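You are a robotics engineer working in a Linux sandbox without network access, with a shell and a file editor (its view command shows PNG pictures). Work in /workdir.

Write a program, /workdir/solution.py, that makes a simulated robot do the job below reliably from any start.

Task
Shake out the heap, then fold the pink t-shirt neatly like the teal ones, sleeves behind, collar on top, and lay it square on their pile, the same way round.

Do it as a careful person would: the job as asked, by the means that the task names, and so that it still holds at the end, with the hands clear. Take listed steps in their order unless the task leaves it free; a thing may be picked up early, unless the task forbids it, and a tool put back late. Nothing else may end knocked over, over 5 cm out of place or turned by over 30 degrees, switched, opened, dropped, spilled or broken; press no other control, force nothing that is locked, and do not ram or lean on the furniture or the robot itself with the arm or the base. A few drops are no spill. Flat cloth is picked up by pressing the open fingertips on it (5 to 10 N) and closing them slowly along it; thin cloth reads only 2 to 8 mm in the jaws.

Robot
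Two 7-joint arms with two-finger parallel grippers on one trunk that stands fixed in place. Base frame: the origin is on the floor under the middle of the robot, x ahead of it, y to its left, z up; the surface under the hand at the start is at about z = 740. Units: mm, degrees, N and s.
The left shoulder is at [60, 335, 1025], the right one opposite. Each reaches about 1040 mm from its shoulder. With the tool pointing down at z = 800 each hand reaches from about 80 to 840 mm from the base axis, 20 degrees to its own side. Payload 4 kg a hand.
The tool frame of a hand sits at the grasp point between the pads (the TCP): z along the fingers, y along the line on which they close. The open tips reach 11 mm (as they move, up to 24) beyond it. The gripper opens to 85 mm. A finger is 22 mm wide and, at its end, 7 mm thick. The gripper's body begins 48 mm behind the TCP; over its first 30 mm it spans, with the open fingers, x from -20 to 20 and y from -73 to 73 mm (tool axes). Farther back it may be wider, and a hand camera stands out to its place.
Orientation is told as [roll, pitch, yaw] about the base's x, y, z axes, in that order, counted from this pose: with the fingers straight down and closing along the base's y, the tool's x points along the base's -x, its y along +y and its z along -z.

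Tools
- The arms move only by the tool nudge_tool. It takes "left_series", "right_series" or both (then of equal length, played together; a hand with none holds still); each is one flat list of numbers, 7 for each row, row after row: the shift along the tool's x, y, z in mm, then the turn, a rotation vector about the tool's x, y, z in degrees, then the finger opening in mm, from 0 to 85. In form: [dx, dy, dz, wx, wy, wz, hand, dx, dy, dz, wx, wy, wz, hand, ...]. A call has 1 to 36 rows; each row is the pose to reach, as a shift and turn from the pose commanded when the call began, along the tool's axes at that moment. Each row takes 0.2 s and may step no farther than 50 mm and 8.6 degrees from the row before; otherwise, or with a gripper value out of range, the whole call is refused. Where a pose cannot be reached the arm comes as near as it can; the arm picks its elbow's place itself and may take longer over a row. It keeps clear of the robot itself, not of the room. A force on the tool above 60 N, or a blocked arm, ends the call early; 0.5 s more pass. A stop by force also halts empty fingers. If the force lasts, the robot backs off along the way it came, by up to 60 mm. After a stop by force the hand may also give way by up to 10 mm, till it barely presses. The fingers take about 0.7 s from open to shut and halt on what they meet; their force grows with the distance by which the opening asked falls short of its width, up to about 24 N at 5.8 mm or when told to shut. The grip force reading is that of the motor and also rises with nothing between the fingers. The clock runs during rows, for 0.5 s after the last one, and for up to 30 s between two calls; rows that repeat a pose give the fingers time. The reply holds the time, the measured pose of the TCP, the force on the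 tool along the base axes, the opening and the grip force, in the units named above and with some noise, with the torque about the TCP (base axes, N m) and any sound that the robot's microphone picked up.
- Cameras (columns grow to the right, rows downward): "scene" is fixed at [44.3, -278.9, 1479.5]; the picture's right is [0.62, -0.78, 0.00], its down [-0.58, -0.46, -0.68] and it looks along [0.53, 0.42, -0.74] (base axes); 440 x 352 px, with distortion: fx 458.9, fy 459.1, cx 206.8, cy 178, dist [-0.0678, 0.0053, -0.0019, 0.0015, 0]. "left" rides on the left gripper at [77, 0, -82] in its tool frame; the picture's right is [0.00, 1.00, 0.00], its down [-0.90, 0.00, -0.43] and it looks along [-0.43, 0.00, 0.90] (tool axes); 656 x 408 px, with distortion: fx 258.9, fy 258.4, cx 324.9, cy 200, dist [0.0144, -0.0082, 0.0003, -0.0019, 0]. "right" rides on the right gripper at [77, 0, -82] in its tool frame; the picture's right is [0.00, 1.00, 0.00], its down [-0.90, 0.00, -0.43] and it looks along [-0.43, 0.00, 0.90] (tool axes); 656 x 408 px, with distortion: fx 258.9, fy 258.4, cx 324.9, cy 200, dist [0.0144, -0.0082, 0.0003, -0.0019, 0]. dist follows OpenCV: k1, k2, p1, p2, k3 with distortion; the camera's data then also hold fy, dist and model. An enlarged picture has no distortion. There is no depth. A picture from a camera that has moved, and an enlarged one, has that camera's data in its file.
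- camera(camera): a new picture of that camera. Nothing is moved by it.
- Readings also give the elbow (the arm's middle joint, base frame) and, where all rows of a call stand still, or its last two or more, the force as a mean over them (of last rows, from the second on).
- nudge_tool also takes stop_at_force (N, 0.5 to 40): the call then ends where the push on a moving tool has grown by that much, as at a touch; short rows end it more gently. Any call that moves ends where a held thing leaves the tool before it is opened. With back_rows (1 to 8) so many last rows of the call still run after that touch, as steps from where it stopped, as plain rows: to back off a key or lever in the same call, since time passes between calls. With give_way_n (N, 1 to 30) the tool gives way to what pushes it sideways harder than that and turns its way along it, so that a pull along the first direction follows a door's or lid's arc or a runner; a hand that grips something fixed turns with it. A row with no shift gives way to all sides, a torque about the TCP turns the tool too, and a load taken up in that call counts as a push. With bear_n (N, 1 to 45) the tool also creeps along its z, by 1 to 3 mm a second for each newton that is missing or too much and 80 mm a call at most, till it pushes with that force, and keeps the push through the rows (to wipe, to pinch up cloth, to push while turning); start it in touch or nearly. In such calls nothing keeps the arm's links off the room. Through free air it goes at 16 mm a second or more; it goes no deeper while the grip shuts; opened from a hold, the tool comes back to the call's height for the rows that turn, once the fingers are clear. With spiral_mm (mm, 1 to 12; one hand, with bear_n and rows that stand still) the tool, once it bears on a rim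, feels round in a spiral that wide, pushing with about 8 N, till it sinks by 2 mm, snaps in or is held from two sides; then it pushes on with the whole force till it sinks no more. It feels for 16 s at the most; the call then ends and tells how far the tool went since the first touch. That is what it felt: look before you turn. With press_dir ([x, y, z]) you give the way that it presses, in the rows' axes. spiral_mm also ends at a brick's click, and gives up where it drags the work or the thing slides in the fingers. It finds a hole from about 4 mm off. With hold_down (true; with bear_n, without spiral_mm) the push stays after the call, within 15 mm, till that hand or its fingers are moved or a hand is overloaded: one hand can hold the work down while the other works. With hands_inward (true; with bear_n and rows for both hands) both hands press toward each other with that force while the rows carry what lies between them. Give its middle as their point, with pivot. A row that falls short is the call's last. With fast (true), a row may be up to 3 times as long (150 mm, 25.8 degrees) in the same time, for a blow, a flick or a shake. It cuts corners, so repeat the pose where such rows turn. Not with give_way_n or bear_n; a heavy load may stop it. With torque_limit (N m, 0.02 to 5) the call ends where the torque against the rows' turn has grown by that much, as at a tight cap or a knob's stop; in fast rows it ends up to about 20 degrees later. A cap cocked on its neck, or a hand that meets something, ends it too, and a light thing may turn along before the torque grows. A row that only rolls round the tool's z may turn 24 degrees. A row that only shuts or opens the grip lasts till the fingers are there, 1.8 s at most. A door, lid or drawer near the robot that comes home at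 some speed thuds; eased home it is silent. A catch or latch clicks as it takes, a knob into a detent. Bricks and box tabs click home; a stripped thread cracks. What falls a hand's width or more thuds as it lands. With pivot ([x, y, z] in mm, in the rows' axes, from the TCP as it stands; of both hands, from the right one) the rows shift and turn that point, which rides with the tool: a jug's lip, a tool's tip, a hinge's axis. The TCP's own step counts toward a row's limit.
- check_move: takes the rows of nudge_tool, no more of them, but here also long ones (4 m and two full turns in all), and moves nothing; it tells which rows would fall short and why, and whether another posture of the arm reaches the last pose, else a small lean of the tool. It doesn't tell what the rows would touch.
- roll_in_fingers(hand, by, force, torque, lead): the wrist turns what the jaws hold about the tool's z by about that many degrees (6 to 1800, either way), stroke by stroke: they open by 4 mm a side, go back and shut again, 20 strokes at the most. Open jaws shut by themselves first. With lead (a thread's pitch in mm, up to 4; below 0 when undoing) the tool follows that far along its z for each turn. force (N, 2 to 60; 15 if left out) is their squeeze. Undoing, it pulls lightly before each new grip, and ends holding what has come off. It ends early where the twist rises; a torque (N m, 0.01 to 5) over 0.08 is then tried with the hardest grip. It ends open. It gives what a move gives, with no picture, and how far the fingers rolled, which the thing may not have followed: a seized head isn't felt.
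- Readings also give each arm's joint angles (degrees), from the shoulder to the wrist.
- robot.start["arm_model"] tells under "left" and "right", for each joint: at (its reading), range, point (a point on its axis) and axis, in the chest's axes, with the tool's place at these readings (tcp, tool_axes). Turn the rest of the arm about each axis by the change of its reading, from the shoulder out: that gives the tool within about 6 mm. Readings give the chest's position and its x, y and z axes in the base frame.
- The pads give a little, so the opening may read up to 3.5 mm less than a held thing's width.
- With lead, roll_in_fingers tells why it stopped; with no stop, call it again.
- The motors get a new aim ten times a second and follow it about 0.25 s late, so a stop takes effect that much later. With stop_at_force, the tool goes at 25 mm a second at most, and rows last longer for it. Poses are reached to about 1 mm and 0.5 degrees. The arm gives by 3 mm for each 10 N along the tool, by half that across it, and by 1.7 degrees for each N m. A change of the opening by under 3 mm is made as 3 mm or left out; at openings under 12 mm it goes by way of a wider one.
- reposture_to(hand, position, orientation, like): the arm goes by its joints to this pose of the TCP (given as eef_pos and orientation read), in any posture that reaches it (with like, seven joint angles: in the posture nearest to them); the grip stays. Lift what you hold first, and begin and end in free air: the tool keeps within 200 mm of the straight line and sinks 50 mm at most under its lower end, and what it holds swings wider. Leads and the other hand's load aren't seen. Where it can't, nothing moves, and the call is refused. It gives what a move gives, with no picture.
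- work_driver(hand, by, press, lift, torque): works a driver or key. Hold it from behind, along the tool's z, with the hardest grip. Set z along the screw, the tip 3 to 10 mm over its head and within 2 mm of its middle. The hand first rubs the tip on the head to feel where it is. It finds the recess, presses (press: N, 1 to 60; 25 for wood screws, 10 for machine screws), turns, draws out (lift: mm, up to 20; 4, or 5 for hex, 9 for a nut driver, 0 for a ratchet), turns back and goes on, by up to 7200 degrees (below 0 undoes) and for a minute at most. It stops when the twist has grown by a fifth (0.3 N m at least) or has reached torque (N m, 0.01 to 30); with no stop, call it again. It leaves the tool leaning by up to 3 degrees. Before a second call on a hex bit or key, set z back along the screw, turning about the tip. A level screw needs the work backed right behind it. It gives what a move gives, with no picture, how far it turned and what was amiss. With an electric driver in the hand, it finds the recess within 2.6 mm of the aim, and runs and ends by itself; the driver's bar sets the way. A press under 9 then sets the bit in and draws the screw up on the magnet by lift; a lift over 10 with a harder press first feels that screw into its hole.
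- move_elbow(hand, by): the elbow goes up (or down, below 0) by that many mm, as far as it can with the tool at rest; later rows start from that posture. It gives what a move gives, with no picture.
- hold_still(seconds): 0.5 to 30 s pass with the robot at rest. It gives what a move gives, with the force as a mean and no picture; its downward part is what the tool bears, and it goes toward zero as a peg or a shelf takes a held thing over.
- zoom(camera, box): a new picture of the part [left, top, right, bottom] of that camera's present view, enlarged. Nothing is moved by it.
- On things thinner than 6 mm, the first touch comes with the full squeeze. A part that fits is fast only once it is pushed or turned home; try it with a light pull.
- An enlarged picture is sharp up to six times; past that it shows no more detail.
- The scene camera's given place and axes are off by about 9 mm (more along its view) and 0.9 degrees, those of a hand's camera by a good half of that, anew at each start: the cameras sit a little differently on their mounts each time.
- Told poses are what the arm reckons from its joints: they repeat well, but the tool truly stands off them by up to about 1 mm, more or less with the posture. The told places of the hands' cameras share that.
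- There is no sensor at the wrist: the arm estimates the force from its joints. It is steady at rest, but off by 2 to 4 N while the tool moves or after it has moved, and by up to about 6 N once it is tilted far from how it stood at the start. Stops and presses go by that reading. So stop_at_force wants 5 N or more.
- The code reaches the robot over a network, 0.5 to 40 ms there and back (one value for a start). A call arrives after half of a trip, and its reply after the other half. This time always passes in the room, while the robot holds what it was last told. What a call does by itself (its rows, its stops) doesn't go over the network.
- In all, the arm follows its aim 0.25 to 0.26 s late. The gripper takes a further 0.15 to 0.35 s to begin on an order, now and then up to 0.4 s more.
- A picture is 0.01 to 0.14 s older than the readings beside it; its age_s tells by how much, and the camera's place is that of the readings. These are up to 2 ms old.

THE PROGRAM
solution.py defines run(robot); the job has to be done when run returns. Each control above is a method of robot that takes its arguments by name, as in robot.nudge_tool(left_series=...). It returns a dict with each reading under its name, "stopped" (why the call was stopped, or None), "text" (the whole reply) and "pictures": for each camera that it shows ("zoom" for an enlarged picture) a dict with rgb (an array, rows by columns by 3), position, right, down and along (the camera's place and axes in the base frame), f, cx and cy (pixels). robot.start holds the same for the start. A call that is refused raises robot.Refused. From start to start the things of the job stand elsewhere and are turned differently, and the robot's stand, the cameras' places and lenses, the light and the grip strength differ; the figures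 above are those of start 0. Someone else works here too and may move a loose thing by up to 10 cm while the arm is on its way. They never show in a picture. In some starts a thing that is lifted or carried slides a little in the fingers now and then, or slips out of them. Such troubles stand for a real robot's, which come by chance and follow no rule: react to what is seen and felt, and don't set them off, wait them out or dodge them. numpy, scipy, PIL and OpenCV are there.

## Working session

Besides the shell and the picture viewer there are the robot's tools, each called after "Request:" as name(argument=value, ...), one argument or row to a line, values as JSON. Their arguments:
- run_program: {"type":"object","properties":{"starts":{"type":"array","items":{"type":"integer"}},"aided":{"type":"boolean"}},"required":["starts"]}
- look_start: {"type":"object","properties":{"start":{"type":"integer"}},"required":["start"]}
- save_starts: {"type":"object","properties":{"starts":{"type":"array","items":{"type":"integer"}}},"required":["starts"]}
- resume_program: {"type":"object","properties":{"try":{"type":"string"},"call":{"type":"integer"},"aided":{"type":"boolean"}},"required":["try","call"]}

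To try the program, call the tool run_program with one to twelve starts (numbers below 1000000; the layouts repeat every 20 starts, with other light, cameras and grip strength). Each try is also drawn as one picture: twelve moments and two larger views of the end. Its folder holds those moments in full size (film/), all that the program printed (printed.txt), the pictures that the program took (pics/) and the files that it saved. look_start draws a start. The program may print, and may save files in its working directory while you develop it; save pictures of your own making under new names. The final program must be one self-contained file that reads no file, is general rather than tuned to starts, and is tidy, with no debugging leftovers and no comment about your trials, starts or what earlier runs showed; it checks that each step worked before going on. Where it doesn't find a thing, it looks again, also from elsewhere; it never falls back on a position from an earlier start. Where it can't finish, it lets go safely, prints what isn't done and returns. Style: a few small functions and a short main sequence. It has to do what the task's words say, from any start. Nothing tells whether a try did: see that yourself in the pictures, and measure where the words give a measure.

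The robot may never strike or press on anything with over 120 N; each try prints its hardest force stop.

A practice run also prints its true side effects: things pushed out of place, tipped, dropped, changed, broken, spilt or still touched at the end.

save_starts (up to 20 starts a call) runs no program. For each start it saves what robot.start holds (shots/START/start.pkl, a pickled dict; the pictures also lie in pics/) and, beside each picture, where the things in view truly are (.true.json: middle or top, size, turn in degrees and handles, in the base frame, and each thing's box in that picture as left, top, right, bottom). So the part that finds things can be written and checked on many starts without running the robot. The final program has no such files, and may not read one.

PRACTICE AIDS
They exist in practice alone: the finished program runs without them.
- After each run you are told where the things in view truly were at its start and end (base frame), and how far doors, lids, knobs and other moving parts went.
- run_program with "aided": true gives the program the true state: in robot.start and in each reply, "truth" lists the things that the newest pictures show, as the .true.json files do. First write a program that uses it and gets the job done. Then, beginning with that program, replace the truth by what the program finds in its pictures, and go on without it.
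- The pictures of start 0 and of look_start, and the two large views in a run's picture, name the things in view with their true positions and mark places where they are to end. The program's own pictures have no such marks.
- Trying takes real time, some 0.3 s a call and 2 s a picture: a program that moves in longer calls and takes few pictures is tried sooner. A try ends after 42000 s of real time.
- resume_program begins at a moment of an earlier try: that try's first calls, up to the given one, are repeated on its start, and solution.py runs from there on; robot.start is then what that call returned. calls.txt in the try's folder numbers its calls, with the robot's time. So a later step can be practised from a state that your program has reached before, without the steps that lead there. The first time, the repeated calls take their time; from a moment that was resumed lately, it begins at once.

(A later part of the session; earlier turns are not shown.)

```bash
cd /workdir; cat src/a_arms.py src/d_hands.py
```

```text
"""Shakes out the pink t-shirt, folds it like the teal ones and lays it on their pile."""
import itertools
from contextlib import suppress

import cv2
import numpy as np
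from numpy.linalg import norm
from scipy import ndimage
from scipy.optimize import least_squares
from scipy.spatial.transform import Rotation as Rot

HANDS = ("left", "right")
SIDE = {"left": 1, "right": -1}
OTHER = {"left": "right", "right": "left"}
POSE = ("x", "y", "z", "yaw", "pitch", "roll", "grip")
DOWN = np.diag([-1.0, 1.0, -1.0])
UPPER_ARM, FOREARM, WRIST = 421.0, 314.0, 310.0
TABLE, PILE_TOP, TALLEST = 740.0, 790.0, 825.0


class Setback(Exception):
    """A step did not go as planned."""


class NoRoom(Setback):
    """A hand cannot get to a place."""


class Missed(Setback):
    """A hand did not get hold of the cloth."""


# ---------------------------------------------------------------- geometry

def unit(v):
    return np.asarray(v, float) / max(norm(v), 1e-9)


def heading(v):
    return np.degrees(np.arctan2(v[1], v[0]))


def towards(angle):
    return np.stack([np.cos(np.radians(angle)), np.sin(np.radians(angle))], -1)


def left_of(v):
    return v[..., ::-1] * [-1, 1]


def wrapped(angle):
    return (angle + 180) % 360 - 180


def at(p, z, **more):
    return dict(x=p[0], y=p[1], z=z, **more)


def rot(yaw=0.0, pitch=0.0, roll=0.0):
    return Rot.from_euler("xyz", [roll, pitch, yaw], degrees=True).as_matrix() @ DOWN


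def angle_between(a, b):
    return np.degrees(np.arccos(np.clip((np.trace(a.T @ b) - 1) / 2, -1, 1)))


# ---------------------------------------------------------------- arms

def from_shoulder(hand, p):
    return np.asarray(p[:3], float) - [60, 335 * SIDE[hand], 1025]


def strain(d, axes):
    """1 where a pose is too far from the shoulder, -1 where it is too near, and 0 where the arm reaches it."""
    w = d - WRIST * axes[:, 2]
    n = norm(w)
    elbow = np.arccos(np.clip((n * n + FOREARM ** 2 - UPPER_ARM ** 2) / (2 * n * FOREARM), -1, 1))
    return -1 if n < 296 else int(n > 708 or np.degrees(np.arccos(w @ axes[:, 2] / n) - elbow) > 98)


def attitude(hand, pose):
    """The tool's axes for a pose, tipped to or from the shoulder as far as reach demands."""
    d, axes = from_shoulder(hand, pose), rot(*pose[3:6])
    way = strain(d, axes)
    if not way:
        return axes
    hinge, low, high = way * unit([d[1], -d[0], 0]), 0.0, 80.0 if way > 0 else 35.0
    for _ in range(9):
        mid = (low + high) / 2
        low, high = (mid, high) if strain(d, Rot.from_rotvec(hinge * mid, degrees=True).as_matrix() @ axes) == way else (low, mid)
    return Rot.from_rotvec(hinge * high, degrees=True).as_matrix() @ axes


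def ball_joint(rotation):
    a, b, c = rotation.as_euler("ZYZ", degrees=True).tolist()
    return (a, b, c) if abs(a) < 100 else (wrapped(a + 180), -b, wrapped(c + 180))


def elbow_up(hand, position, axes):
    """Joint angles that reach a pose with the elbow straight above the line from shoulder to wrist."""
    mirror = np.diag([1.0, SIDE[hand], 1.0])
    axes = mirror @ axes @ mirror
    w = mirror @ from_shoulder(hand, position) - WRIST * axes[:, 2]
    n = np.clip(norm(w), 250, 725)
    rise = np.arccos((n * n + UPPER_ARM ** 2 - FOREARM ** 2) / (2 * n * UPPER_ARM))
    bend = np.arccos((n * n - UPPER_ARM ** 2 - FOREARM ** 2) / (2 * FOREARM * UPPER_ARM))
    swing, slope = np.arctan2(w[1], w[0]), np.arccos(unit(w)[2]) - rise
    wrist = Rot.from_euler("ZY", [swing, slope + bend]).inv() * Rot.from_matrix(axes @ np.diag([-1, -1, 1]))
    return [*np.degrees([-swing, slope, 0, bend]).tolist(), *ball_joint(wrist)]


class Arms:
    """Moves the hands through absolute poses, each made of the parts named in POSE."""

    def __init__(self, robot):
        self.robot, self.read = robot, robot.start
        self.pose, self.axes, self.wall = {}, {}, 0
        for h in HANDS:
            width = self.read[h + "_gripper_width"]
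            self.pose[h] = np.array([0, 0, 0, 160 * SIDE[h], 0, 0, 0.0 if width < 15 else min(85.0, width)])
            self.sync(h)

    def measured(self, h):
        return np.array(self.read[h + "_eef_pos"], float), rot(*self.read[h + "_orientation"][::-1])

    def sync(self, h):
        roll, pitch, yaw = self.read[h + "_orientation"]
        self.pose[h][:3], self.axes[h] = self.measured(h)
        self.pose[h][3:6] = self.pose[h][3] + wrapped(yaw - self.pose[h][3]), pitch, roll

    def holds(self, h):
        return self.pose[h][6] == 0 and self.read[h + "_gripper_width"] > 1.0

    def place(self, h, **key):
        """Brings an empty hand to a pose in free air, with its elbow up."""
        pose = np.array([key.get(k, v) for k, v in zip(POSE, self.pose[h])], float)
        axes = attitude(h, pose)
        angles = Rot.from_matrix(axes @ DOWN).as_euler("xyz", degrees=True)
        try:
            self.read = self.robot.reposture_to(hand=h, position=pose[:3].tolist(), orientation=angles.tolist(),
                                                like=elbow_up(h, pose, axes))
        except self.robot.Refused as why:
            raise NoRoom(why)
        self.pose[h][3] = pose[3]
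        self.sync(h)
        if norm(self.pose[h][:3] - pose[:3]) > 15:
            raise Setback(self.read["stopped"] or "the hand did not arrive")
        self.pose[h], self.axes[h] = np.append(pose[:6], self.pose[h][6]), axes

    def tuck_elbow(self):
        """Lifts the right elbow where it has swung out toward the wall at the table's end."""
        if self.read["right_elbow"][1] < self.wall + 190:
            with suppress(self.robot.Refused):
                self.read = self.robot.move_elbow(hand="right", by=150)

    def route(self, keys, step):
        hands = [h for h in HANDS if any(h in key for key in keys)]
        rows = [{h: (self.pose[h], self.axes[h]) for h in hands}]
        for key in keys:
            first = {h: rows[-1][h][0] for h in hands}
            last = {h: np.array([key.get(h, {}).get(k, v) for k, v in zip(POSE, first[h])], float) for h in hands}
            fewest = int(np.ceil(max(1, *[norm((last[h] - first[h])[:3]) / step for h in hands])))
            for n in range(fewest, fewest + 60):
                part = [{h: first[h] + (last[h] - first[h]) * (i + 1) / n for h in hands} for i in range(n)]
                part = [{h: (p, attitude(h, p)) for h, p in row.items()} for row in part]
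                turns = [angle_between(a[h][1], b[h][1]) for a, b in zip(rows[-1:] + part, part) for h in hands]
                if max(turns) < (24 if step > 50 else 8.4):
                    break
            rows += part
        return rows[1:]

    def series(self, h, rows):
        origin, axes = self.pose[h][:3], self.axes[h]
        return [float(v) for p, r in (row[h] for row in rows) for v in (
            *axes.T @ (p[:3] - origin), *Rot.from_matrix(axes.T @ r).as_rotvec(degrees=True), np.clip(p[6], 0, 85))]

    def go(self, *keys, step=45.0, **options):
        """Runs through keys ({hand: {part of POSE: value}}); a step over 50 mm a row makes a fast move."""
        rows, holding = self.route(keys, step), [h for h in HANDS if self.holds(h)]
        for part in (rows[i:i + 36] for i in range(0, len(rows), 36)):
            if "right" in part[0]:
                self.tuck_elbow()
            try:
                self.read = self.robot.nudge_tool(**{h + "_series": self.series(h, part) for h in part[0]},
                                                  **options, **({"fast": True} if step > 50 else {}))
            except self.robot.Refused as why:
                raise Setback(why)
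            stopped, short = self.read["stopped"], False
            for h, (pose, axes) in part[-1].items():
                self.pose[h], self.axes[h] = pose.copy(), axes
                position, true_axes = self.measured(h)
                short |= norm(position - pose[:3]) > 15 or angle_between(true_axes, axes) > 5
            if stopped or short or options or "out of reach" in self.read["text"]:
                for h in part[0]:
                    self.sync(h)
            if any(self.pose[h][6] == 0 and not self.holds(h) for h in holding):
                raise Setback("the shirt slipped from a hand")
            if stopped or short:
                if options:
                    return
                raise Setback(stopped) if stopped else NoRoom("a hand did not arrive")


def park(arms, hands=HANDS):
    """Takes empty hands up and apart, each as far as the other arm lets it, and then to their own sides."""
    middle = (arms.pose["left"][1] + arms.pose["right"][1]) / 2
    hands = sorted(hands, key=lambda h: arms.pose[h][0])
    low = [h for h in hands[::-1] if arms.pose[h][2] < 1000]
    for h in low * 3:
        x, y, z, yaw = arms.pose[h][:4]
        aside = at((x, SIDE[h] * max(SIDE[h] * y, min(SIDE[h] * middle + 190, 280))), 960, yaw=SIDE[h] * np.clip(SIDE[h] * yaw, 70, 220))
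        if h in low:
            with suppress(NoRoom):
                arms.go(*[{h: dict(z=880)}] * int(z < 860), {h: aside}, step=120)
                low.remove(h)
    for h in hands:
        spot = at((470, 430 if h == "left" else -290), 1040, yaw=180 * SIDE[h], pitch=0, roll=0)
        if norm(arms.pose[h][:6] - list(spot.values())) > 1:
            arms.place(h, **spot)


# ---------------------------------------------------------------- taking hold and letting go

HAND_BULK = np.array([(0, 0, -60), (62, 0, -82), (0, 0, -150), (0, 0, -230), (0, 0, -310)])


def finger_length(opening):
    return np.interp(opening, (0, 30, 50, 70, 85), (23.7, 23.3, 20.9, 16, 11))


def has_room(eye, place, axes, opening):
    """Whether a hand with its fingertips on the table stays clear of the things round it."""
    fingers = [(side * x, opening / 2 + y, z) for side in (-1, 1) for x, y, z in ((11, -12, 22), (11, 8, 22), (12, 26, -8), (20, 32, -45))]
    parts = mirrored(fingers + [(102, 25, -62)]) @ axes.T + [*place, 0] - axes[:, 2] * finger_length(opening)
    room = np.minimum(sample(eye.room, parts[:, :2]) + np.interp(parts[:, 2], (12, 20, 58, 60), (0, 12, 12, 999)), sample(eye.headroom, parts[:, :2]))
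    return parts[-1, 2] > 35 and room[parts[:, 2] < TALLEST - TABLE + 10].min() > 10


def bulk_of(hand, position, axes):
    """Points along the forearm and in the hand, the wrist last."""
    swing, slope = elbow_up(hand, position, axes)[:2]
    upper_arm = Rot.from_euler("ZY", [-swing * SIDE[hand], slope], degrees=True).apply([0, 0, UPPER_ARM])
    points = position + HAND_BULK @ axes.T
    return np.vstack([np.linspace(position - from_shoulder(hand, position) + upper_arm, points[-1], 6)[:-1], points])


def stances(eye, hand, inner, outward, opening, most_twist, liked_yaw):
    """The stances in which a hand can close its jaws about along `outward` with both tips level, with their costs and bulk."""
    found = []
    for swing, pitch, flip in itertools.product(range(-60, 61, 10), range(-42, 43, 6), (-90, 90)):
        yaw = 140 * SIDE[hand] + wrapped(heading(outward) + swing + flip - 140 * SIDE[hand])
        axes, middle = rot(yaw, pitch), inner + towards(heading(outward) + swing) * opening / 2
        inset = next((d for d in (0, 8, 16, 26, 40) if has_room(eye, middle - d * outward, axes, opening)), None)
        place = [*middle - (inset or 0) * outward, TABLE] - 24 * axes[:, 2]
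        if (inset is not None and not any(strain(from_shoulder(hand, place) * k, axes) for k in (0.98, 1.008))
                and abs(elbow_up(hand, place, axes)[6]) < most_twist):
            cost = abs(swing) + 1.3 * inset + abs(pitch) / 3 + abs(yaw - liked_yaw) / 8
            found.append((cost, (inner - inset * outward, outward, yaw, pitch), bulk_of(hand, place + [0, 0, 165], axes)))
    return sorted(found, key=lambda stance: stance[0])[:60]


def with_stances(eye, grips, opening, most_twist=145, wrists_apart=220):
    """Adds the best yaw and pitch to each grip ({hand: (place of the inner finger, outward direction)})."""
    def cost(choice):
        return sum(stance[0] for stance in choice) + max(wrists_apart - norm(choice[0][2][-1] - choice[-1][2][-1]), 0) / 7

    turn = wrapped(heading(grips["left"][0] - grips["right"][0]) - 90) if len(grips) == 2 else None
    options = [stances(eye, h, *grip, opening, most_twist, 180 * SIDE[h] if turn is None else turn + 90 * SIDE[h]) for h, grip in grips.items()]
    for choice in sorted(itertools.product(*options), key=cost):
        if turn is None or norm(choice[0][2][:, None] - choice[1][2], axis=-1).min() > 112:
            return {h: stance[1] for h, stance in zip(grips, choice)}
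    raise NoRoom("the hands have no room to take hold")


def scoop_path(inner, outward, yaw, pitch, opening, level, thickness):
    """Poses in which one finger rests on the cloth at `inner` while the other sweeps the edge up against it."""
    side = np.sign(rot(yaw)[:2, 1] @ outward)
    roll = -side * np.degrees(np.arcsin(thickness / opening))
    axes = rot(yaw, pitch, roll)
    grips = opening * np.array([1, 1, 0.8, 0.6, 0.4, 0.2, 0, 0, 0])
    path, press = [], np.interp(inner[0], (450, 650), (1.5, 2.7))
    for i, (lagging, grip) in enumerate(zip(grips, grips[1:])):
        resting, sweeping = (axes @ [0, k * side * lagging / 2, finger_length(lagging)] for k in (-1, 1))
        z = level - press - sweeping[2] + 10 * abs(np.sin(np.radians(pitch))) + 0.6 * thickness * (1 - lagging / opening) ** 2
        path.append(at(inner - resting[:2], z, yaw=yaw + 0.7 * (i % 2), pitch=pitch, roll=roll, grip=grip))
    return path


def approach(arms, poses):
    """Brings the hands over their places, the far one first or, if the near one is in its way, that one first."""
    for order in (-1, 1):
        park(arms, [h for h in HANDS if len(poses) == 2 or h not in poses])
        with suppress(NoRoom):
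            for h in sorted(poses, key=lambda h: order * poses[h]["x"]):
                arms.place(h, **{**poses[h], "z": 930})
            return
    raise NoRoom("the arms are in each other's way")


def scoop(arms, grips, opening, thickness=0.0, level=TABLE):
    """Takes hold of the cloth; grips is {hand: (place of the inner finger, outward direction, yaw, pitch)}."""
    paths = {h: scoop_path(*grip, opening, level, thickness) for h, grip in grips.items()}
    approach(arms, {h: path[0] for h, path in paths.items()})
    arms.go({h: {**path[0], "z": level + 125} for h, path in paths.items()}, step=120)
    arms.go({h: {**path[0], "z": path[0]["z"] + 15} for h, path in paths.items()},
            *[dict(zip(paths, keys)) for keys in zip(*paths.values())])
    if not all(arms.holds(h) for h in grips):
        raise Missed("the jaws closed on nothing")


def pluck(arms, place):
    """Pinches the cloth from above with one hand, at whatever height it lies."""
    h = "left" if place[1] > 0 else "right"
    park(arms)
    arms.place(h, **at(place, 950, yaw=180 * SIDE[h]))
    arms.go({h: dict(z=880, grip=50)})
    arms.go({h: dict(z=TABLE + 15)}, stop_at_force=6)
    arms.go(*[{h: dict(grip=grip)} for grip in (50, 50, 50, 40, 30, 20, 10, 0, 0, 0)], bear_n=6)
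    if not arms.holds(h):
        raise Missed("the jaws closed on nothing")


def let_go(arms, hands, ahead, opening=24):
    """Opens the hands and wipes them off forward, so that the edge they held falls flat."""
    start = {h: arms.pose[h].copy() for h in hands}
    arms.go(*[{h: at(start[h][:2] + s * ahead, start[h][2] + z, grip=opening) for h in hands}
              for s, z in ((1, 1), (2, 2), (4, 4), (20, 12), (34, 45), (34, 90))])


def brush(arms, eye, start, end):
    """Sweeps the right hand's fingertips along just above the cloth, which turns out what lies folded over on top."""
    way = unit(end - start)
    yaw = wrapped(2 * (heading(way) + 230)) / 2 - 140
    roll = 25 * np.sign(rot(yaw, 0, 25)[:2, 2] @ way)
    axes = rot(yaw, 0, roll)
    free = list(itertools.takewhile(lambda p: p[0] > eye.near_edge + 30 and has_room(eye, p, axes, 30), np.linspace(start, end, 11)))
    if len(free) > 4:
        path = [at(p - 24 * axes[:2, 2], TABLE + 31 + 5 * max(i + 4 - len(free), 0)) for i, p in enumerate(free)]
        with suppress(NoRoom):
            approach(arms, {"right": dict(path[0], yaw=yaw, pitch=0, roll=roll)})
            arms.go({"right": dict(z=TABLE + 70, grip=3)}, step=100)
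            arms.go(*[{"right": pose} for pose in path + [dict(z=TABLE + 100)]], step=25)


def span(arms):
    """Middle, turn and length of the line from the right hand to the left."""
    left, right = (arms.pose[h][:2] for h in HANDS)
    return (left + right) / 2, wrapped(heading(left - right) - 90), norm(left - right)


def abreast(arms, middle, z, turn, width, tilt=None):
    """Both hands side by side, facing along `turn`; they turn with the line between them, and `tilt` points them ahead."""
    key = {}
    for h in HANDS:
        yaw = SIDE[h] * np.clip(SIDE[h] * (arms.pose[h][3] + turn - span(arms)[1]), 30, 235)
        key[h] = at(middle + SIDE[h] * left_of(towards(turn)) * width / 2, z, yaw=yaw)
        if tilt is not None:
            along, across = towards(yaw - turn)
            key[h].update(pitch=max(SIDE[h] * across, 0) * max(280 - width, 0) / 4 - tilt * along, roll=-tilt * across)
    return key


def roomiest(eye, shape, xs, ys, turns, liking):
    """The frame in which the points of shape (ahead, left, room wanted) lack the least room."""
    x, y, turn = (v.reshape(-1, 1) for v in np.meshgrid(xs, ys, turns))
    ahead, left, wanted = np.transpose(shape)
    origin, d = np.stack([x, y], -1), towards(turn)
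    lack = np.maximum(wanted - sample(eye.room, origin + ahead[:, None] * d + left[:, None] * left_of(d)), 0)
    best = np.argmin((lack ** 2).sum(1) + liking(x, y, turn)[:, 0])
    return Frame(origin[best, 0], float(turn[best, 0]))


# ---------------------------------------------------------------- shaking and laying down

def hand_track(width):
    """Where the hands come low as they lay the shirt down, with the room that they want there."""
    return mirrored([(ahead, width / 2, 50) for ahead in range(-35, 120, 30)])


def track_room(eye, end, width):
    return sample(eye.room, end(hand_track(width)[:, :2])).min()


def lay_down(arms, eye, stance, end, width, way):
    """Draws the hanging shirt along `way` (ahead of `end`, height) onto the table; gives where the hands let go."""
    low = np.clip(934 - 5 * track_room(eye, end, width), 774, 880)
    keys = [stance(end((ahead, 0)), max(z, low)) for ahead, z in way + [(170, 900), (45, 800), (0, 0)]]
    arms.go(keys[0], step=100)
    arms.go(*keys[1:], step=100)
    let_go(arms, list(keys[0]), -end.ahead)
    return [np.array([pose["x"], pose["y"]]) for pose in keys[-1].values()]


def trail_out(arms, eye, hand):
    """Shakes the shirt from one hand and draws it out on the table, its lowest corner farthest."""
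    strip = [*hand_track(0), *mirrored([(ahead, 70, 25) for ahead in range(100, 560, 70)])]
    end = roomiest(eye, strip, range(max(320, eye.near_edge + 50), 420, 20), range(-300, 60, 20), range(0, 50, 5),
                   lambda x, y, turn: (x - 320) * 3 + (turn - 30) ** 2 / 2 + abs(y + 180))
    top = np.array([560, end.origin[1] + 140])
    arms.go({hand: dict(z=max(arms.pose[hand][2], 900))}, {hand: at(top, 1320, yaw=180 * SIDE[hand], pitch=0, roll=0)},
            *[{hand: at(top - s * end.ahead, 1320 - s)} for s in (70, 0, 70, 0)], step=120)
    return lay_down(arms, eye, lambda p, z: {hand: at(p, z)}, end, 0, [(540, 1295), (290, 1080)])


def shake_between_hands(arms, hold):
    """Lifts the shirt with both hands, spreads it between them and shakes it; gives the hands' distance and tilt."""
    (start, turn, width), middle, height = span(arms), np.array([520, -20]), 1200
    tilt = 50 if hold == "shoulders" else 0
    arms.go({h: dict(z=855 - 25 * SIDE[h] * np.sin(np.radians(turn))) for h in HANDS},
            abreast(arms, start * 0.8 + middle * 0.2, 930, turn * 0.55, width * 0.97),
            abreast(arms, middle, height, 0, width * 0.97, tilt), step=100)
    widest = dict(tips=470, hem=295, turn=width, shoulders=width + 8)[hold]
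    if widest > width + 20:
        arms.go(abreast(arms, middle, height, 0, widest), stop_at_force=4)
    width = span(arms)[2] - 14 if arms.read["stopped"] else max(widest, width)
    arms.go(*[abreast(arms, middle + [s, 0], height - s, 0, width - 10) for s in (0, 45, -20, 45, -20, 0)], step=140)
    return width, tilt


def resting_place(eye, hold, width):
    """Where two hands should let go of the shirt, so that there is room for what comes after that kind of hold."""
    def liking(x, y, turn):
        rightmost = y + 470 * np.sin(np.radians(turn)) - width / 2
        return 4 * x + turn ** 2 + y ** 2 / 40 + 1000 * np.maximum(eye.arms.wall + 150 - rightmost, 0)

    if hold == "turn":
        return roomiest(eye, [*hand_track(width), *mirrored([(200, 170, 20)])], range(470, 640, 20), range(-40, 140, 20), [-88],
                        lambda x, y, turn: (x - 470) + abs(y - 40))
    shape = {"tips": [(ahead, min(width / 2, 185), 20) for ahead in (110, 220, 330)],
             "hem": [(120, 157, 15), (250, 190, 15), (330, 215, 15), (380, 130, 40)],
             "shoulders": [(40, 240, 50), (120, 200, 20), (190, 190, 20), (250, 162, 20), (340, 162, 65)]}[hold]
    nearest = max(335, eye.near_edge + 62) + (25 if hold == "shoulders" else 0)
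    return roomiest(eye, [*hand_track(width), *mirrored(shape)], range(min(nearest, 390), 400, 10),
                    range(-200, 120, 10), range(-18, 25, 3), liking)


def spread_out(arms, eye, hold):
    """Shakes the shirt from two hands and lays it out."""
    width, tilt = shake_between_hands(arms, hold)
    end = resting_place(eye, hold, width)
    way = [(200, 1195), (190, 1000)] if hold == "turn" else [(470, 1195), (450, 1135)]
    return lay_down(arms, eye, lambda p, z: abreast(arms, p, z, end.turn, width, tilt * min(max(z - 810, 0) / 150, 1)), end, width, way)


def put_down(arms, eye):
    """After a setback: lays down whatever is still held, and parks the hands; gives where it was let go."""
    for attempt in range(4):
        try:
            holding = [h for h in HANDS if arms.holds(h)]
            if attempt == 0 and holding and arms.pose[holding[-1]][2] > 900:
                arms.go(*[{OTHER[holding[-1]]: dict(grip=40)}] * 3)
                park(arms, [OTHER[holding[-1]]])
                return trail_out(arms, eye, holding[-1])
            if attempt < 2 and holding:
                arms.go({h: dict(z=min(arms.pose[h][2], 880)) for h in holding})
            arms.go(*[{h: dict(grip=30) for h in HANDS}] * 3)
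            for h in HANDS if attempt else ():
                arms.place(h, z=max(arms.pose[h][2], 930))
            park(arms)
            break
        except Setback as why:
            print("While letting go:", why)
    return []
```

```bash
cd /workdir; cat src/e_shake.py src/f_fold.py src/g_main.py
```

```text
# ---------------------------------------------------------------- shaking out

def bearing(p):
    """Of two places, the one with the larger bearing is the left hand's, or the arms would cross."""
    return heading(p + [250, 0])


def by_bearing(tips):
    return sorted(tips, key=lambda tip: -bearing(tip[0]))


def tip_near(cloth, place):
    return min(tips_of(cloth), key=lambda tip: norm(tip[0] - place) + 200 * tip[2])


def promising_tips(cloth, places):
    """The one or two corners to take next, given where the hands last let go of the shirt."""
    def best(score):
        return max(tips_of(cloth), key=lambda tip: score(tip[0]) - 200 * tip[2])

    if not places:
        return [best(lambda p: norm(p - cloth.centre))]
    held = [tip_near(cloth, place) for place in places]
    if len(places) == 1:
        far = best(lambda p: norm(p - places[0]))
        return [far, held[0]] if norm(far[0] - held[0][0]) > 440 else [far]
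    across = unit(left_of(places[0] - places[1]))
    across *= np.sign((cloth.centre - places[0]) @ across)
    deep = best(lambda p: (p - places[0]) @ across)
    if (deep[0] - places[0]) @ across > 330 and cloth.area > 90000:
        return [best(lambda p: p @ (across + 0.7 * side * left_of(across))) for side in (1, -1)]
    mate = min(held, key=lambda tip: norm(tip[0] - deep[0]) + 1000 * (norm(tip[0] - deep[0]) < 230))
    return [deep, mate] if norm(mate[0] - deep[0]) >= 230 and (deep[0] - places[0]) @ across > 150 else [deep]


def tip_grips(cloth, tips):
    """Scoop grips for one corner, or for two (the left hand's first) with the jaws square to the line between them."""
    if len(tips) == 1:
        p, outward, _ = tips[0]
        return {"right" if p[1] < 150 else "left": (p - 27 * outward, outward)}
    across = unit(left_of(tips[0][0] - tips[1][0]))
    across *= np.sign((tips[0][0] - cloth.centre) @ across) or 1
    return {h: (p - 17 * outward - 15 * across, across) for h, (p, outward, _) in zip(HANDS, tips)}


def shoulder_grip(cloth, frame, side, widest):
    """A grip on the shoulder's edge, narrow where the collar points away, since it would flop over between wide grips."""
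    away = abs(frame.turn) < 110
    middle = 0.65 * frame.local(GRID[cloth.motif].mean(0))[1] if cloth.face_up else 0
    for out in (102, 112, 122, 95) if away else range(widest, 105, -10):
        start = frame((290, middle + side * out))
        top = to_edge(cloth, start, frame.ahead)
        grip = start + (top - (29 if away else 25)) * frame.ahead
        if -24 < 290 + top - (447 - 0.41 * out) < 32 and sample(cloth.depth, grip) > 14:
            return grip, frame.ahead
    outline = frame.local(cloth.outline) * [1, side]
    corner = cloth.outline[np.argmax(outline[:, 0] - 0.8 * abs(outline[:, 1] - side * middle - (115 if away else 140)))]
    return corner - 26 * frame.ahead - 12 * side * frame.left, frame.ahead


def widest_grip(eye):
    """How far from the shirt's middle the hands may hold it and still have room to lay it down."""
    return next((out for out in (175, 165) if track_room(eye, resting_place(eye, "shoulders", 2 * out), 2 * out) > 34), 155)


def two_handed(cloth, frame, holds, places, widest):
    """Ways to take the shirt with both hands, the most promising first, as (kind of hold, grips)."""
    def in_a_row(hold):
        return len(list(itertools.takewhile(hold.__eq__, reversed(holds))))

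    face, last, held = 1 if cloth.face_up else -1, holds[-1] if len(places) == 2 else None, [tip_near(cloth, p) for p in places]
    if last == "turn":
        yield "hem", tip_grips(cloth, held[::-1])
    promising, hem = promising_tips(cloth, places), find_hem(cloth, 1 if last == "tips" and cloth.area > 88000 else 0)
    if not hem and last == "hem" and in_a_row("hem") < 2:
        hem = held
    if last == "shoulders" and cloth.area > 100000 and len(promising) == 2 and not (hem and hem[0][0][0] > cloth.centre[0]):
        hem = promising
    guess = hem and frame_by_hem(cloth, hem)
    if not frame and guess and (abs(guess.turn) < (110 if cloth.area > 120000 else 50) or last == "shoulders"):
        frame = guess
    if in_a_row("shoulders") >= np.interp(cloth.area, (120000, 130000, 140000, 144000), (2, 3, 4, 6)):
        frame = None
    if frame:
        shoulders = {h: shoulder_grip(cloth, frame, SIDE[h] * face, widest) for h in HANDS}
        if bearing(shoulders["left"][0]) > bearing(shoulders["right"][0]) - 3:
            yield "shoulders", shoulders
    if hem and in_a_row("hem") < 3:
        grips = tip_grips(cloth, by_bearing(hem))
        wrong_way = guess and face * (grips["left"][0] - grips["right"][0]) @ left_of(grips["left"][1]) > 0
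        if wrong_way and abs(bearing(hem[0][0]) - bearing(hem[1][0])) < 6:
            yield "hem", dict(left=grips["right"], right=grips["left"])
        yield "turn" if wrong_way and "turn" not in holds[-2:] else "hem", grips
    if frame and bearing(shoulders["left"][0]) < bearing(shoulders["right"][0]):
        yield "shoulders", dict(left=shoulders["right"], right=shoulders["left"])
    if in_a_row("tips") < 3:
        yield "tips", tip_grips(cloth, by_bearing(promising))


def one_handed(cloth, places):
    """Ways to take the shirt with one hand, the most promising first."""
    edges = [(p, unit(p - cloth.centre), 0) for p in cloth.outline[::60]]
    for tip in promising_tips(cloth, places) + sorted(tips_of(cloth), key=lambda tip: -norm(tip[0] - cloth.centre)) + edges:
        yield "one", tip_grips(cloth, [tip])


def take_hold(arms, eye, cloth, choices, missed):
    """Takes the first choice that leaves the hands room and has not been missed twice, else any part; gives its kind."""
    for hold, grips in choices:
        places = [grip[0] for grip in grips.values()]
        if sum(all(min(norm(p - q) for q in miss) < 30 for p in places) for miss in missed) >= 2:
            continue
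        if len(places) == 2 and norm(places[0] - places[1]) < 180:
            continue
        with suppress(NoRoom):
            grips = with_stances(eye, grips, 46)
            missed.append(places)
            scoop(arms, grips, 46)
            return hold if len(grips) == 2 else "one"
    inside = GRID[cloth.depth > 0.6 * cloth.depth.max()]
    missed.append([inside[len(missed) * 997 % len(inside)]])
    pluck(arms, missed[-1][0])
    return "one"


def strokes(cloth, ahead, just_flipped):
    """Lines along which to brush out what seems folded over: the collar after the shirt is flipped, later the sleeves."""
    frame = frame_by_body(cloth)
    if not frame or frame.ahead @ ahead < 0.9:
        frame = Frame(cloth.centre - to_edge(cloth, cloth.centre, -ahead) * ahead, heading(ahead))
    if just_flipped:
        length = np.mean([300 + to_edge(cloth, frame((300, left)), frame.ahead) for left in (-45, 0, 45)])
        return [frame([(280, 0), (445, 0)])] if length < 405 and cloth.area > 112500 else []
    reaches = {side: to_edge(cloth, frame((325, 0)), side * frame.left) for side in (-1, 1)}
    return [frame([(335, side * (2 * reach - 290)), (320, side * 215)])
            for side, reach in reaches.items() if 70 < reach < 163 and cloth.area > 122000]


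def look_and_smooth(arms, eye, holds, places):
    """Looks at the shirt; where it was just laid on its face by the shoulders, brushes it out first if need be."""
    cloth = eye.shirt()
    if holds[-1:] == ["shoulders"] and len(places) == 2 and not cloth.face_up:
        for line in strokes(cloth, unit(left_of(places[0] - places[1])), holds[-2] != "shoulders"):
            brush(arms, eye, *line)
            cloth = eye.shirt()
    return cloth


def shake_out(arms, eye):
    """Shakes the shirt and lays it down again till it lies flat on its face; gives its view and its frame."""
    holds, places, missed = [], [], []
    for _ in range(24):
        try:
            cloth = look_and_smooth(arms, eye, holds, places)
            body = frame_by_body(cloth)
            if body and ready_to_fold(cloth, body, max(holds.count("shoulders") - 1, 0)):
                return cloth, body
            choices = two_handed(cloth, frame_by_collar(cloth) or body, holds, places, widest_grip(eye)) if holds else []
            hold = take_hold(arms, eye, cloth, itertools.chain(choices, one_handed(cloth, places)), missed)
            places = []
            places = spread_out(arms, eye, hold) if hold != "one" else trail_out(arms, eye, next(filter(arms.holds, HANDS)))
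            holds, missed = holds + [hold], []
        except Setback as why:
            print("While shaking out:", why)
            places = put_down(arms, eye) or places
    raise Setback("the shirt would not lie flat")


# ---------------------------------------------------------------- folding and stacking

SPRING_BACK = np.array([2, 7])  # how far a side's crease opens again as the shirt is carried, at the hem and at the sleeve


def turn_over(arms, moves):
    """Carries the held edge over a peak and lets it slide out, one hand after the other if the arms come too close.

    moves is {hand: (shift, height at the end, tilt of the jaws)}.
    """
    keys = [{} for _ in range(19)]
    for h, (shift, height, tilt) in moves.items():
        (yaw, pitch, roll), length, way = arms.pose[h][3:6], norm(shift), np.append(unit(shift), 0)
        tip, last_roll = arms.pose[h][:3] + 24 * arms.axes[h][:, 2], -tilt * np.sign(arms.axes[h][:, 1] @ way)
        swing, peak = wrapped(2 * (yaw + 90 - heading(shift))) / 2, max(length / 2, 68)
        path = [(peak * t ** 1.4, (peak - 4) * t, 0, t) for t in np.linspace(0, 1, 7)[1:]]
        path += [(peak + (length - peak) * t, peak - 4 + (height + 4 - peak) * t, 0, 1) for t in np.linspace(0, 1, 7)[1:]]
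        path += [(length + on, height + up, 22, 1) for on, up in ((0.5, 1), (1, 2), (3, 4), (16, 14), (32, 42), (30, 72))]
        for key, (on, up, grip, turned) in zip(keys, path + [(length / 3, 120, 22, 0)]):
            angles = dict(yaw=yaw - 1.6 * swing * min(on / length, 1), pitch=pitch, roll=roll + turned * (last_roll - roll))
            p = tip + on * way + [0, 0, up] - 24 * rot(**angles)[:, 2]
            key[h] = at(p, p[2], grip=grip, **angles)
    try:
        arms.go(*keys[:12], step=49)
    except NoRoom:
        first, second = moves
        arms.go({second: keys[5][second]})
        arms.go(*[{first: key[first]} for key in keys[11:-1]], step=49)
        park(arms, [first])
        keys = [{second: key[second]} for key in keys]
        arms.go(*keys[6:12], step=49)
    with suppress(NoRoom):
        arms.go(*keys[12:], step=49)


def fold_side(arms, eye, cloth, frame, side, crease, height):
    """Folds one side with its sleeve onto the back; crease is its distance from the middle, at the hem and at the sleeve."""
    outward, tip = side * frame.left, sleeve_tip(cloth, frame, side)
    near, far = HANDS if outward[1] > 0 else HANDS[::-1]
    edges = {far: (55, to_edge(cloth, frame((55, 0)), outward) - 22), near: (tip[0], tip[1] - 24)}
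    grips = with_stances(eye, {h: (frame((along, side * out)), outward) for h, (along, out) in edges.items()}, 42, 72, 270)
    scoop(arms, grips, 42)
    extra = {far: 5, near: norm(tip - SLEEVE_TIP) / 2}
    shifts = {h: (2 * (aim - abs(frame.local(grips[h][0])[1])) - extra[h]) * outward for h, aim in zip((far, near), crease)}
    turn_over(arms, {far: (shifts[far], 15, 20), near: (shifts[near], height, 0)})


def check_sides(eye, frame, folded, width, slack):
    """Looks at the shirt again and checks its creases; gives its view, its frame and how far out each crease strays."""
    cloth = eye.shirt(frame((300, 0)))
    points = np.array([p for p in pattern(*BODY) if all(side * p[1] < width / 2 - 15 for side in folded)])
    frame, misfit = fit_outline(cloth.depth, points, [frame])
    strays = [np.array([to_edge(cloth, frame((along, 0)), side * frame.left) for along in range(30, 390, 25)]) - width / 2
              for side in folded]
    print("NOTE sides", misfit, np.ravel(strays) + width / 2)
    if misfit > 0.45 or any(abs(stray + 6).max() > 22 + slack for stray in strays):
        raise Setback("a side did not fold straight")
    return cloth, frame, [SPRING_BACK + [stray[:5].mean(), stray[-6:].mean()] for stray in strays]


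def side_by_side(frame, along, half_width, stance):
    """Two grips on the near edge of the cloth in a frame; stance is {hand: (yaw in that frame, pitch)}."""
    return {h: (frame((along, SIDE[h] * half_width)), -frame.ahead, frame.turn + yaw, pitch) for h, (yaw, pitch) in stance.items()}


def across_strip(cloth, frame, along):
    """The middle of the folded strip at `along`, and half of its width there."""
    left, right = (to_edge(cloth, frame((along, 0)), side * frame.left) for side in (1, -1))
    return frame((along, (left - right) / 2)), (left + right) / 2


def fold_in_half(arms, cloth, frame):
    """Lays the shoulders on the hem, which brings the collar on top; gives the frame at the packet's middle."""
    along = 200 + to_edge(cloth, frame((200, 0)), frame.ahead) - 44
    (shoulders, half_width), (hem, _) = across_strip(cloth, frame, along), across_strip(cloth, frame, 30)
    turn = wrapped(frame.turn + 180)
    scoop(arms, side_by_side(Frame(shoulders, turn), 0, half_width - 23, dict(left=(270, -8), right=(-270, -8))), 62, 4)
    turn_over(arms, {h: (hem - 31 * frame.ahead - shoulders, 18, 0) for h in HANDS})
    return Frame(hem + 55 * frame.ahead, turn)


def check_packet(cloth, turn, size, leeway):
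    """Checks that the folded shirt is square, face up and of the given size; gives the frame at its middle and its size."""
    box, own_size = box_of(cloth, turn)
    print("NOTE packet", box.origin, box.turn, own_size, size, sticking_out(cloth, box, own_size), cloth.area / own_size.prod())
    if (not cloth.face_up or any(abs(own_size - size) > leeway) or cloth.area < 0.89 * own_size.prod()
            or sticking_out(cloth, box, own_size) > 0.65 * np.min(leeway)):
        raise Setback("the shirt is not folded neatly")
    return box, own_size


def fold(arms, eye, cloth, frame, size, slack):
    """Folds the flat shirt to the given size, the second side making up for the first; gives the packet's frame."""
    folded, strays = [], []
    for _ in range(6):
        try:
            if len(folded) == 2:
                return fold_in_half(arms, cloth, frame)
            side, height = (-1, 24) if folded else (1, 18)
            fold_side(arms, eye, cloth, frame, side, size[1] / 2 - SPRING_BACK - 0.5 * sum(strays), height)
            folded.append(side)
        except Missed as why:
            print("While folding:", why)
            put_down(arms, eye)
        cloth, frame, strays = check_sides(eye, frame, folded, size[1], slack)
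    raise Setback("the jaws keep missing the shirt")


def carry_packet(arms, box, length, level, goal, goal_level):
    """Lifts the folded shirt by its fold and draws it down, collar trailing, with its middle at `goal`."""
    def over(frame, ahead, z):
        return {h: at(frame(held[h] + (ahead, 0)), z, yaw=frame.turn + stance[h][0], roll=0) for h in HANDS}

    stance = dict(left=(270, -8), right=(-90, 36))
    scoop(arms, side_by_side(box, 42 - length / 2, 58, stance), 70, 8, level)
    held = {h: box.local(arms.pose[h][:2]) for h in HANDS}
    arms.go(*[over(box, ahead, level + z) for ahead, z in ((20, 120), (70, 200), (110, 280))])
    arms.go(over(goal, 230, PILE_TOP + 245))
    arms.go(*[over(goal, ahead, goal_level + z) for ahead, z in ((215, 195), (125, 170), (50, 115), (7, 62), (-5, 43))])
    let_go(arms, HANDS, -goal.ahead, 35)


def lies_square(eye, pile, size, slack):
    """Looks at the shirt on the pile; gives whether it lies square with the pile's edges, its frame and its length."""
    cloth = eye.shirt(pile.origin, PILE_TOP + 10)
    placed, own_size = check_packet(cloth, pile.turn, size, 19 + slack)
    corners = pile.local(placed(mirrored([(1, 1), (-1, 1)]) * own_size / 2))
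    offset, overhang = abs(abs(corners) - size / 2).max(), (abs(pile.local(cloth.outline)) - size / 2).max()
    print("NOTE placed", pile.origin, pile.turn, pile.local(placed.origin), placed.turn - pile.turn, offset, overhang, eye.pile_shows)
    return offset < 20 + slack and overhang < 15 + 1.5 * slack and not eye.pile_shows, placed, own_size[0]


def stack(arms, eye, packet, pile, size, lead, slack):
    """Lays the folded shirt square on the pile; where it comes to lie askew, takes it off and tries again.

    lead is how far to the left of the pile the hands aim, in mm and in degrees; each miss corrects it.
    """
    for tries_left in (2, 1, 0):
        pile, _ = box_of(eye.pile(pile.origin), pile.turn)
        packet, own_size = check_packet(eye.shirt(packet.origin, TABLE + 12), packet.turn, size, np.add((28, 19), slack))
        try:
            carry_packet(arms, packet, own_size[0], TABLE, Frame(pile((0, lead[0])), pile.turn + lead[1]), PILE_TOP)
        except Missed as why:
            print("While stacking:", why)
            put_down(arms, eye)
            continue
        square, placed, length = lies_square(eye, pile, size, slack)
        if square:
            return
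        lead -= np.clip([pile.local(placed.origin)[1], placed.turn - pile.turn], (-10, -4), (10, 4)) / 2
        if tries_left:
            packet = Frame((540, packet.origin[1]), packet.turn)
            carry_packet(arms, placed, length, PILE_TOP + 3, packet, TABLE)
    raise Setback("the shirt does not lie square on the pile")


def run(robot):
    arms = Arms(robot)
    eye, pile, lead = Eye(arms), None, np.array([1.5, 1.5])
    for slack in (0, 0, 1, 2, 4):
        try:
            if pile is None:
                eye.calibrate()
                pile, size = box_of(eye.pile(OVERVIEW + [0, 330]), 0)
                size += SHADED_RIM
            cloth, frame = shake_out(arms, eye)
            packet = fold(arms, eye, cloth, frame, size, slack)
            stack(arms, eye, packet, pile, size, lead, slack)
            print("Done: the shirt lies folded on the pile.")
            return
        except Setback as why:
            print("Setback:", why)
            put_down(arms, eye)
    print("Not done: the shirt does not lie neatly folded on the pile.")
```

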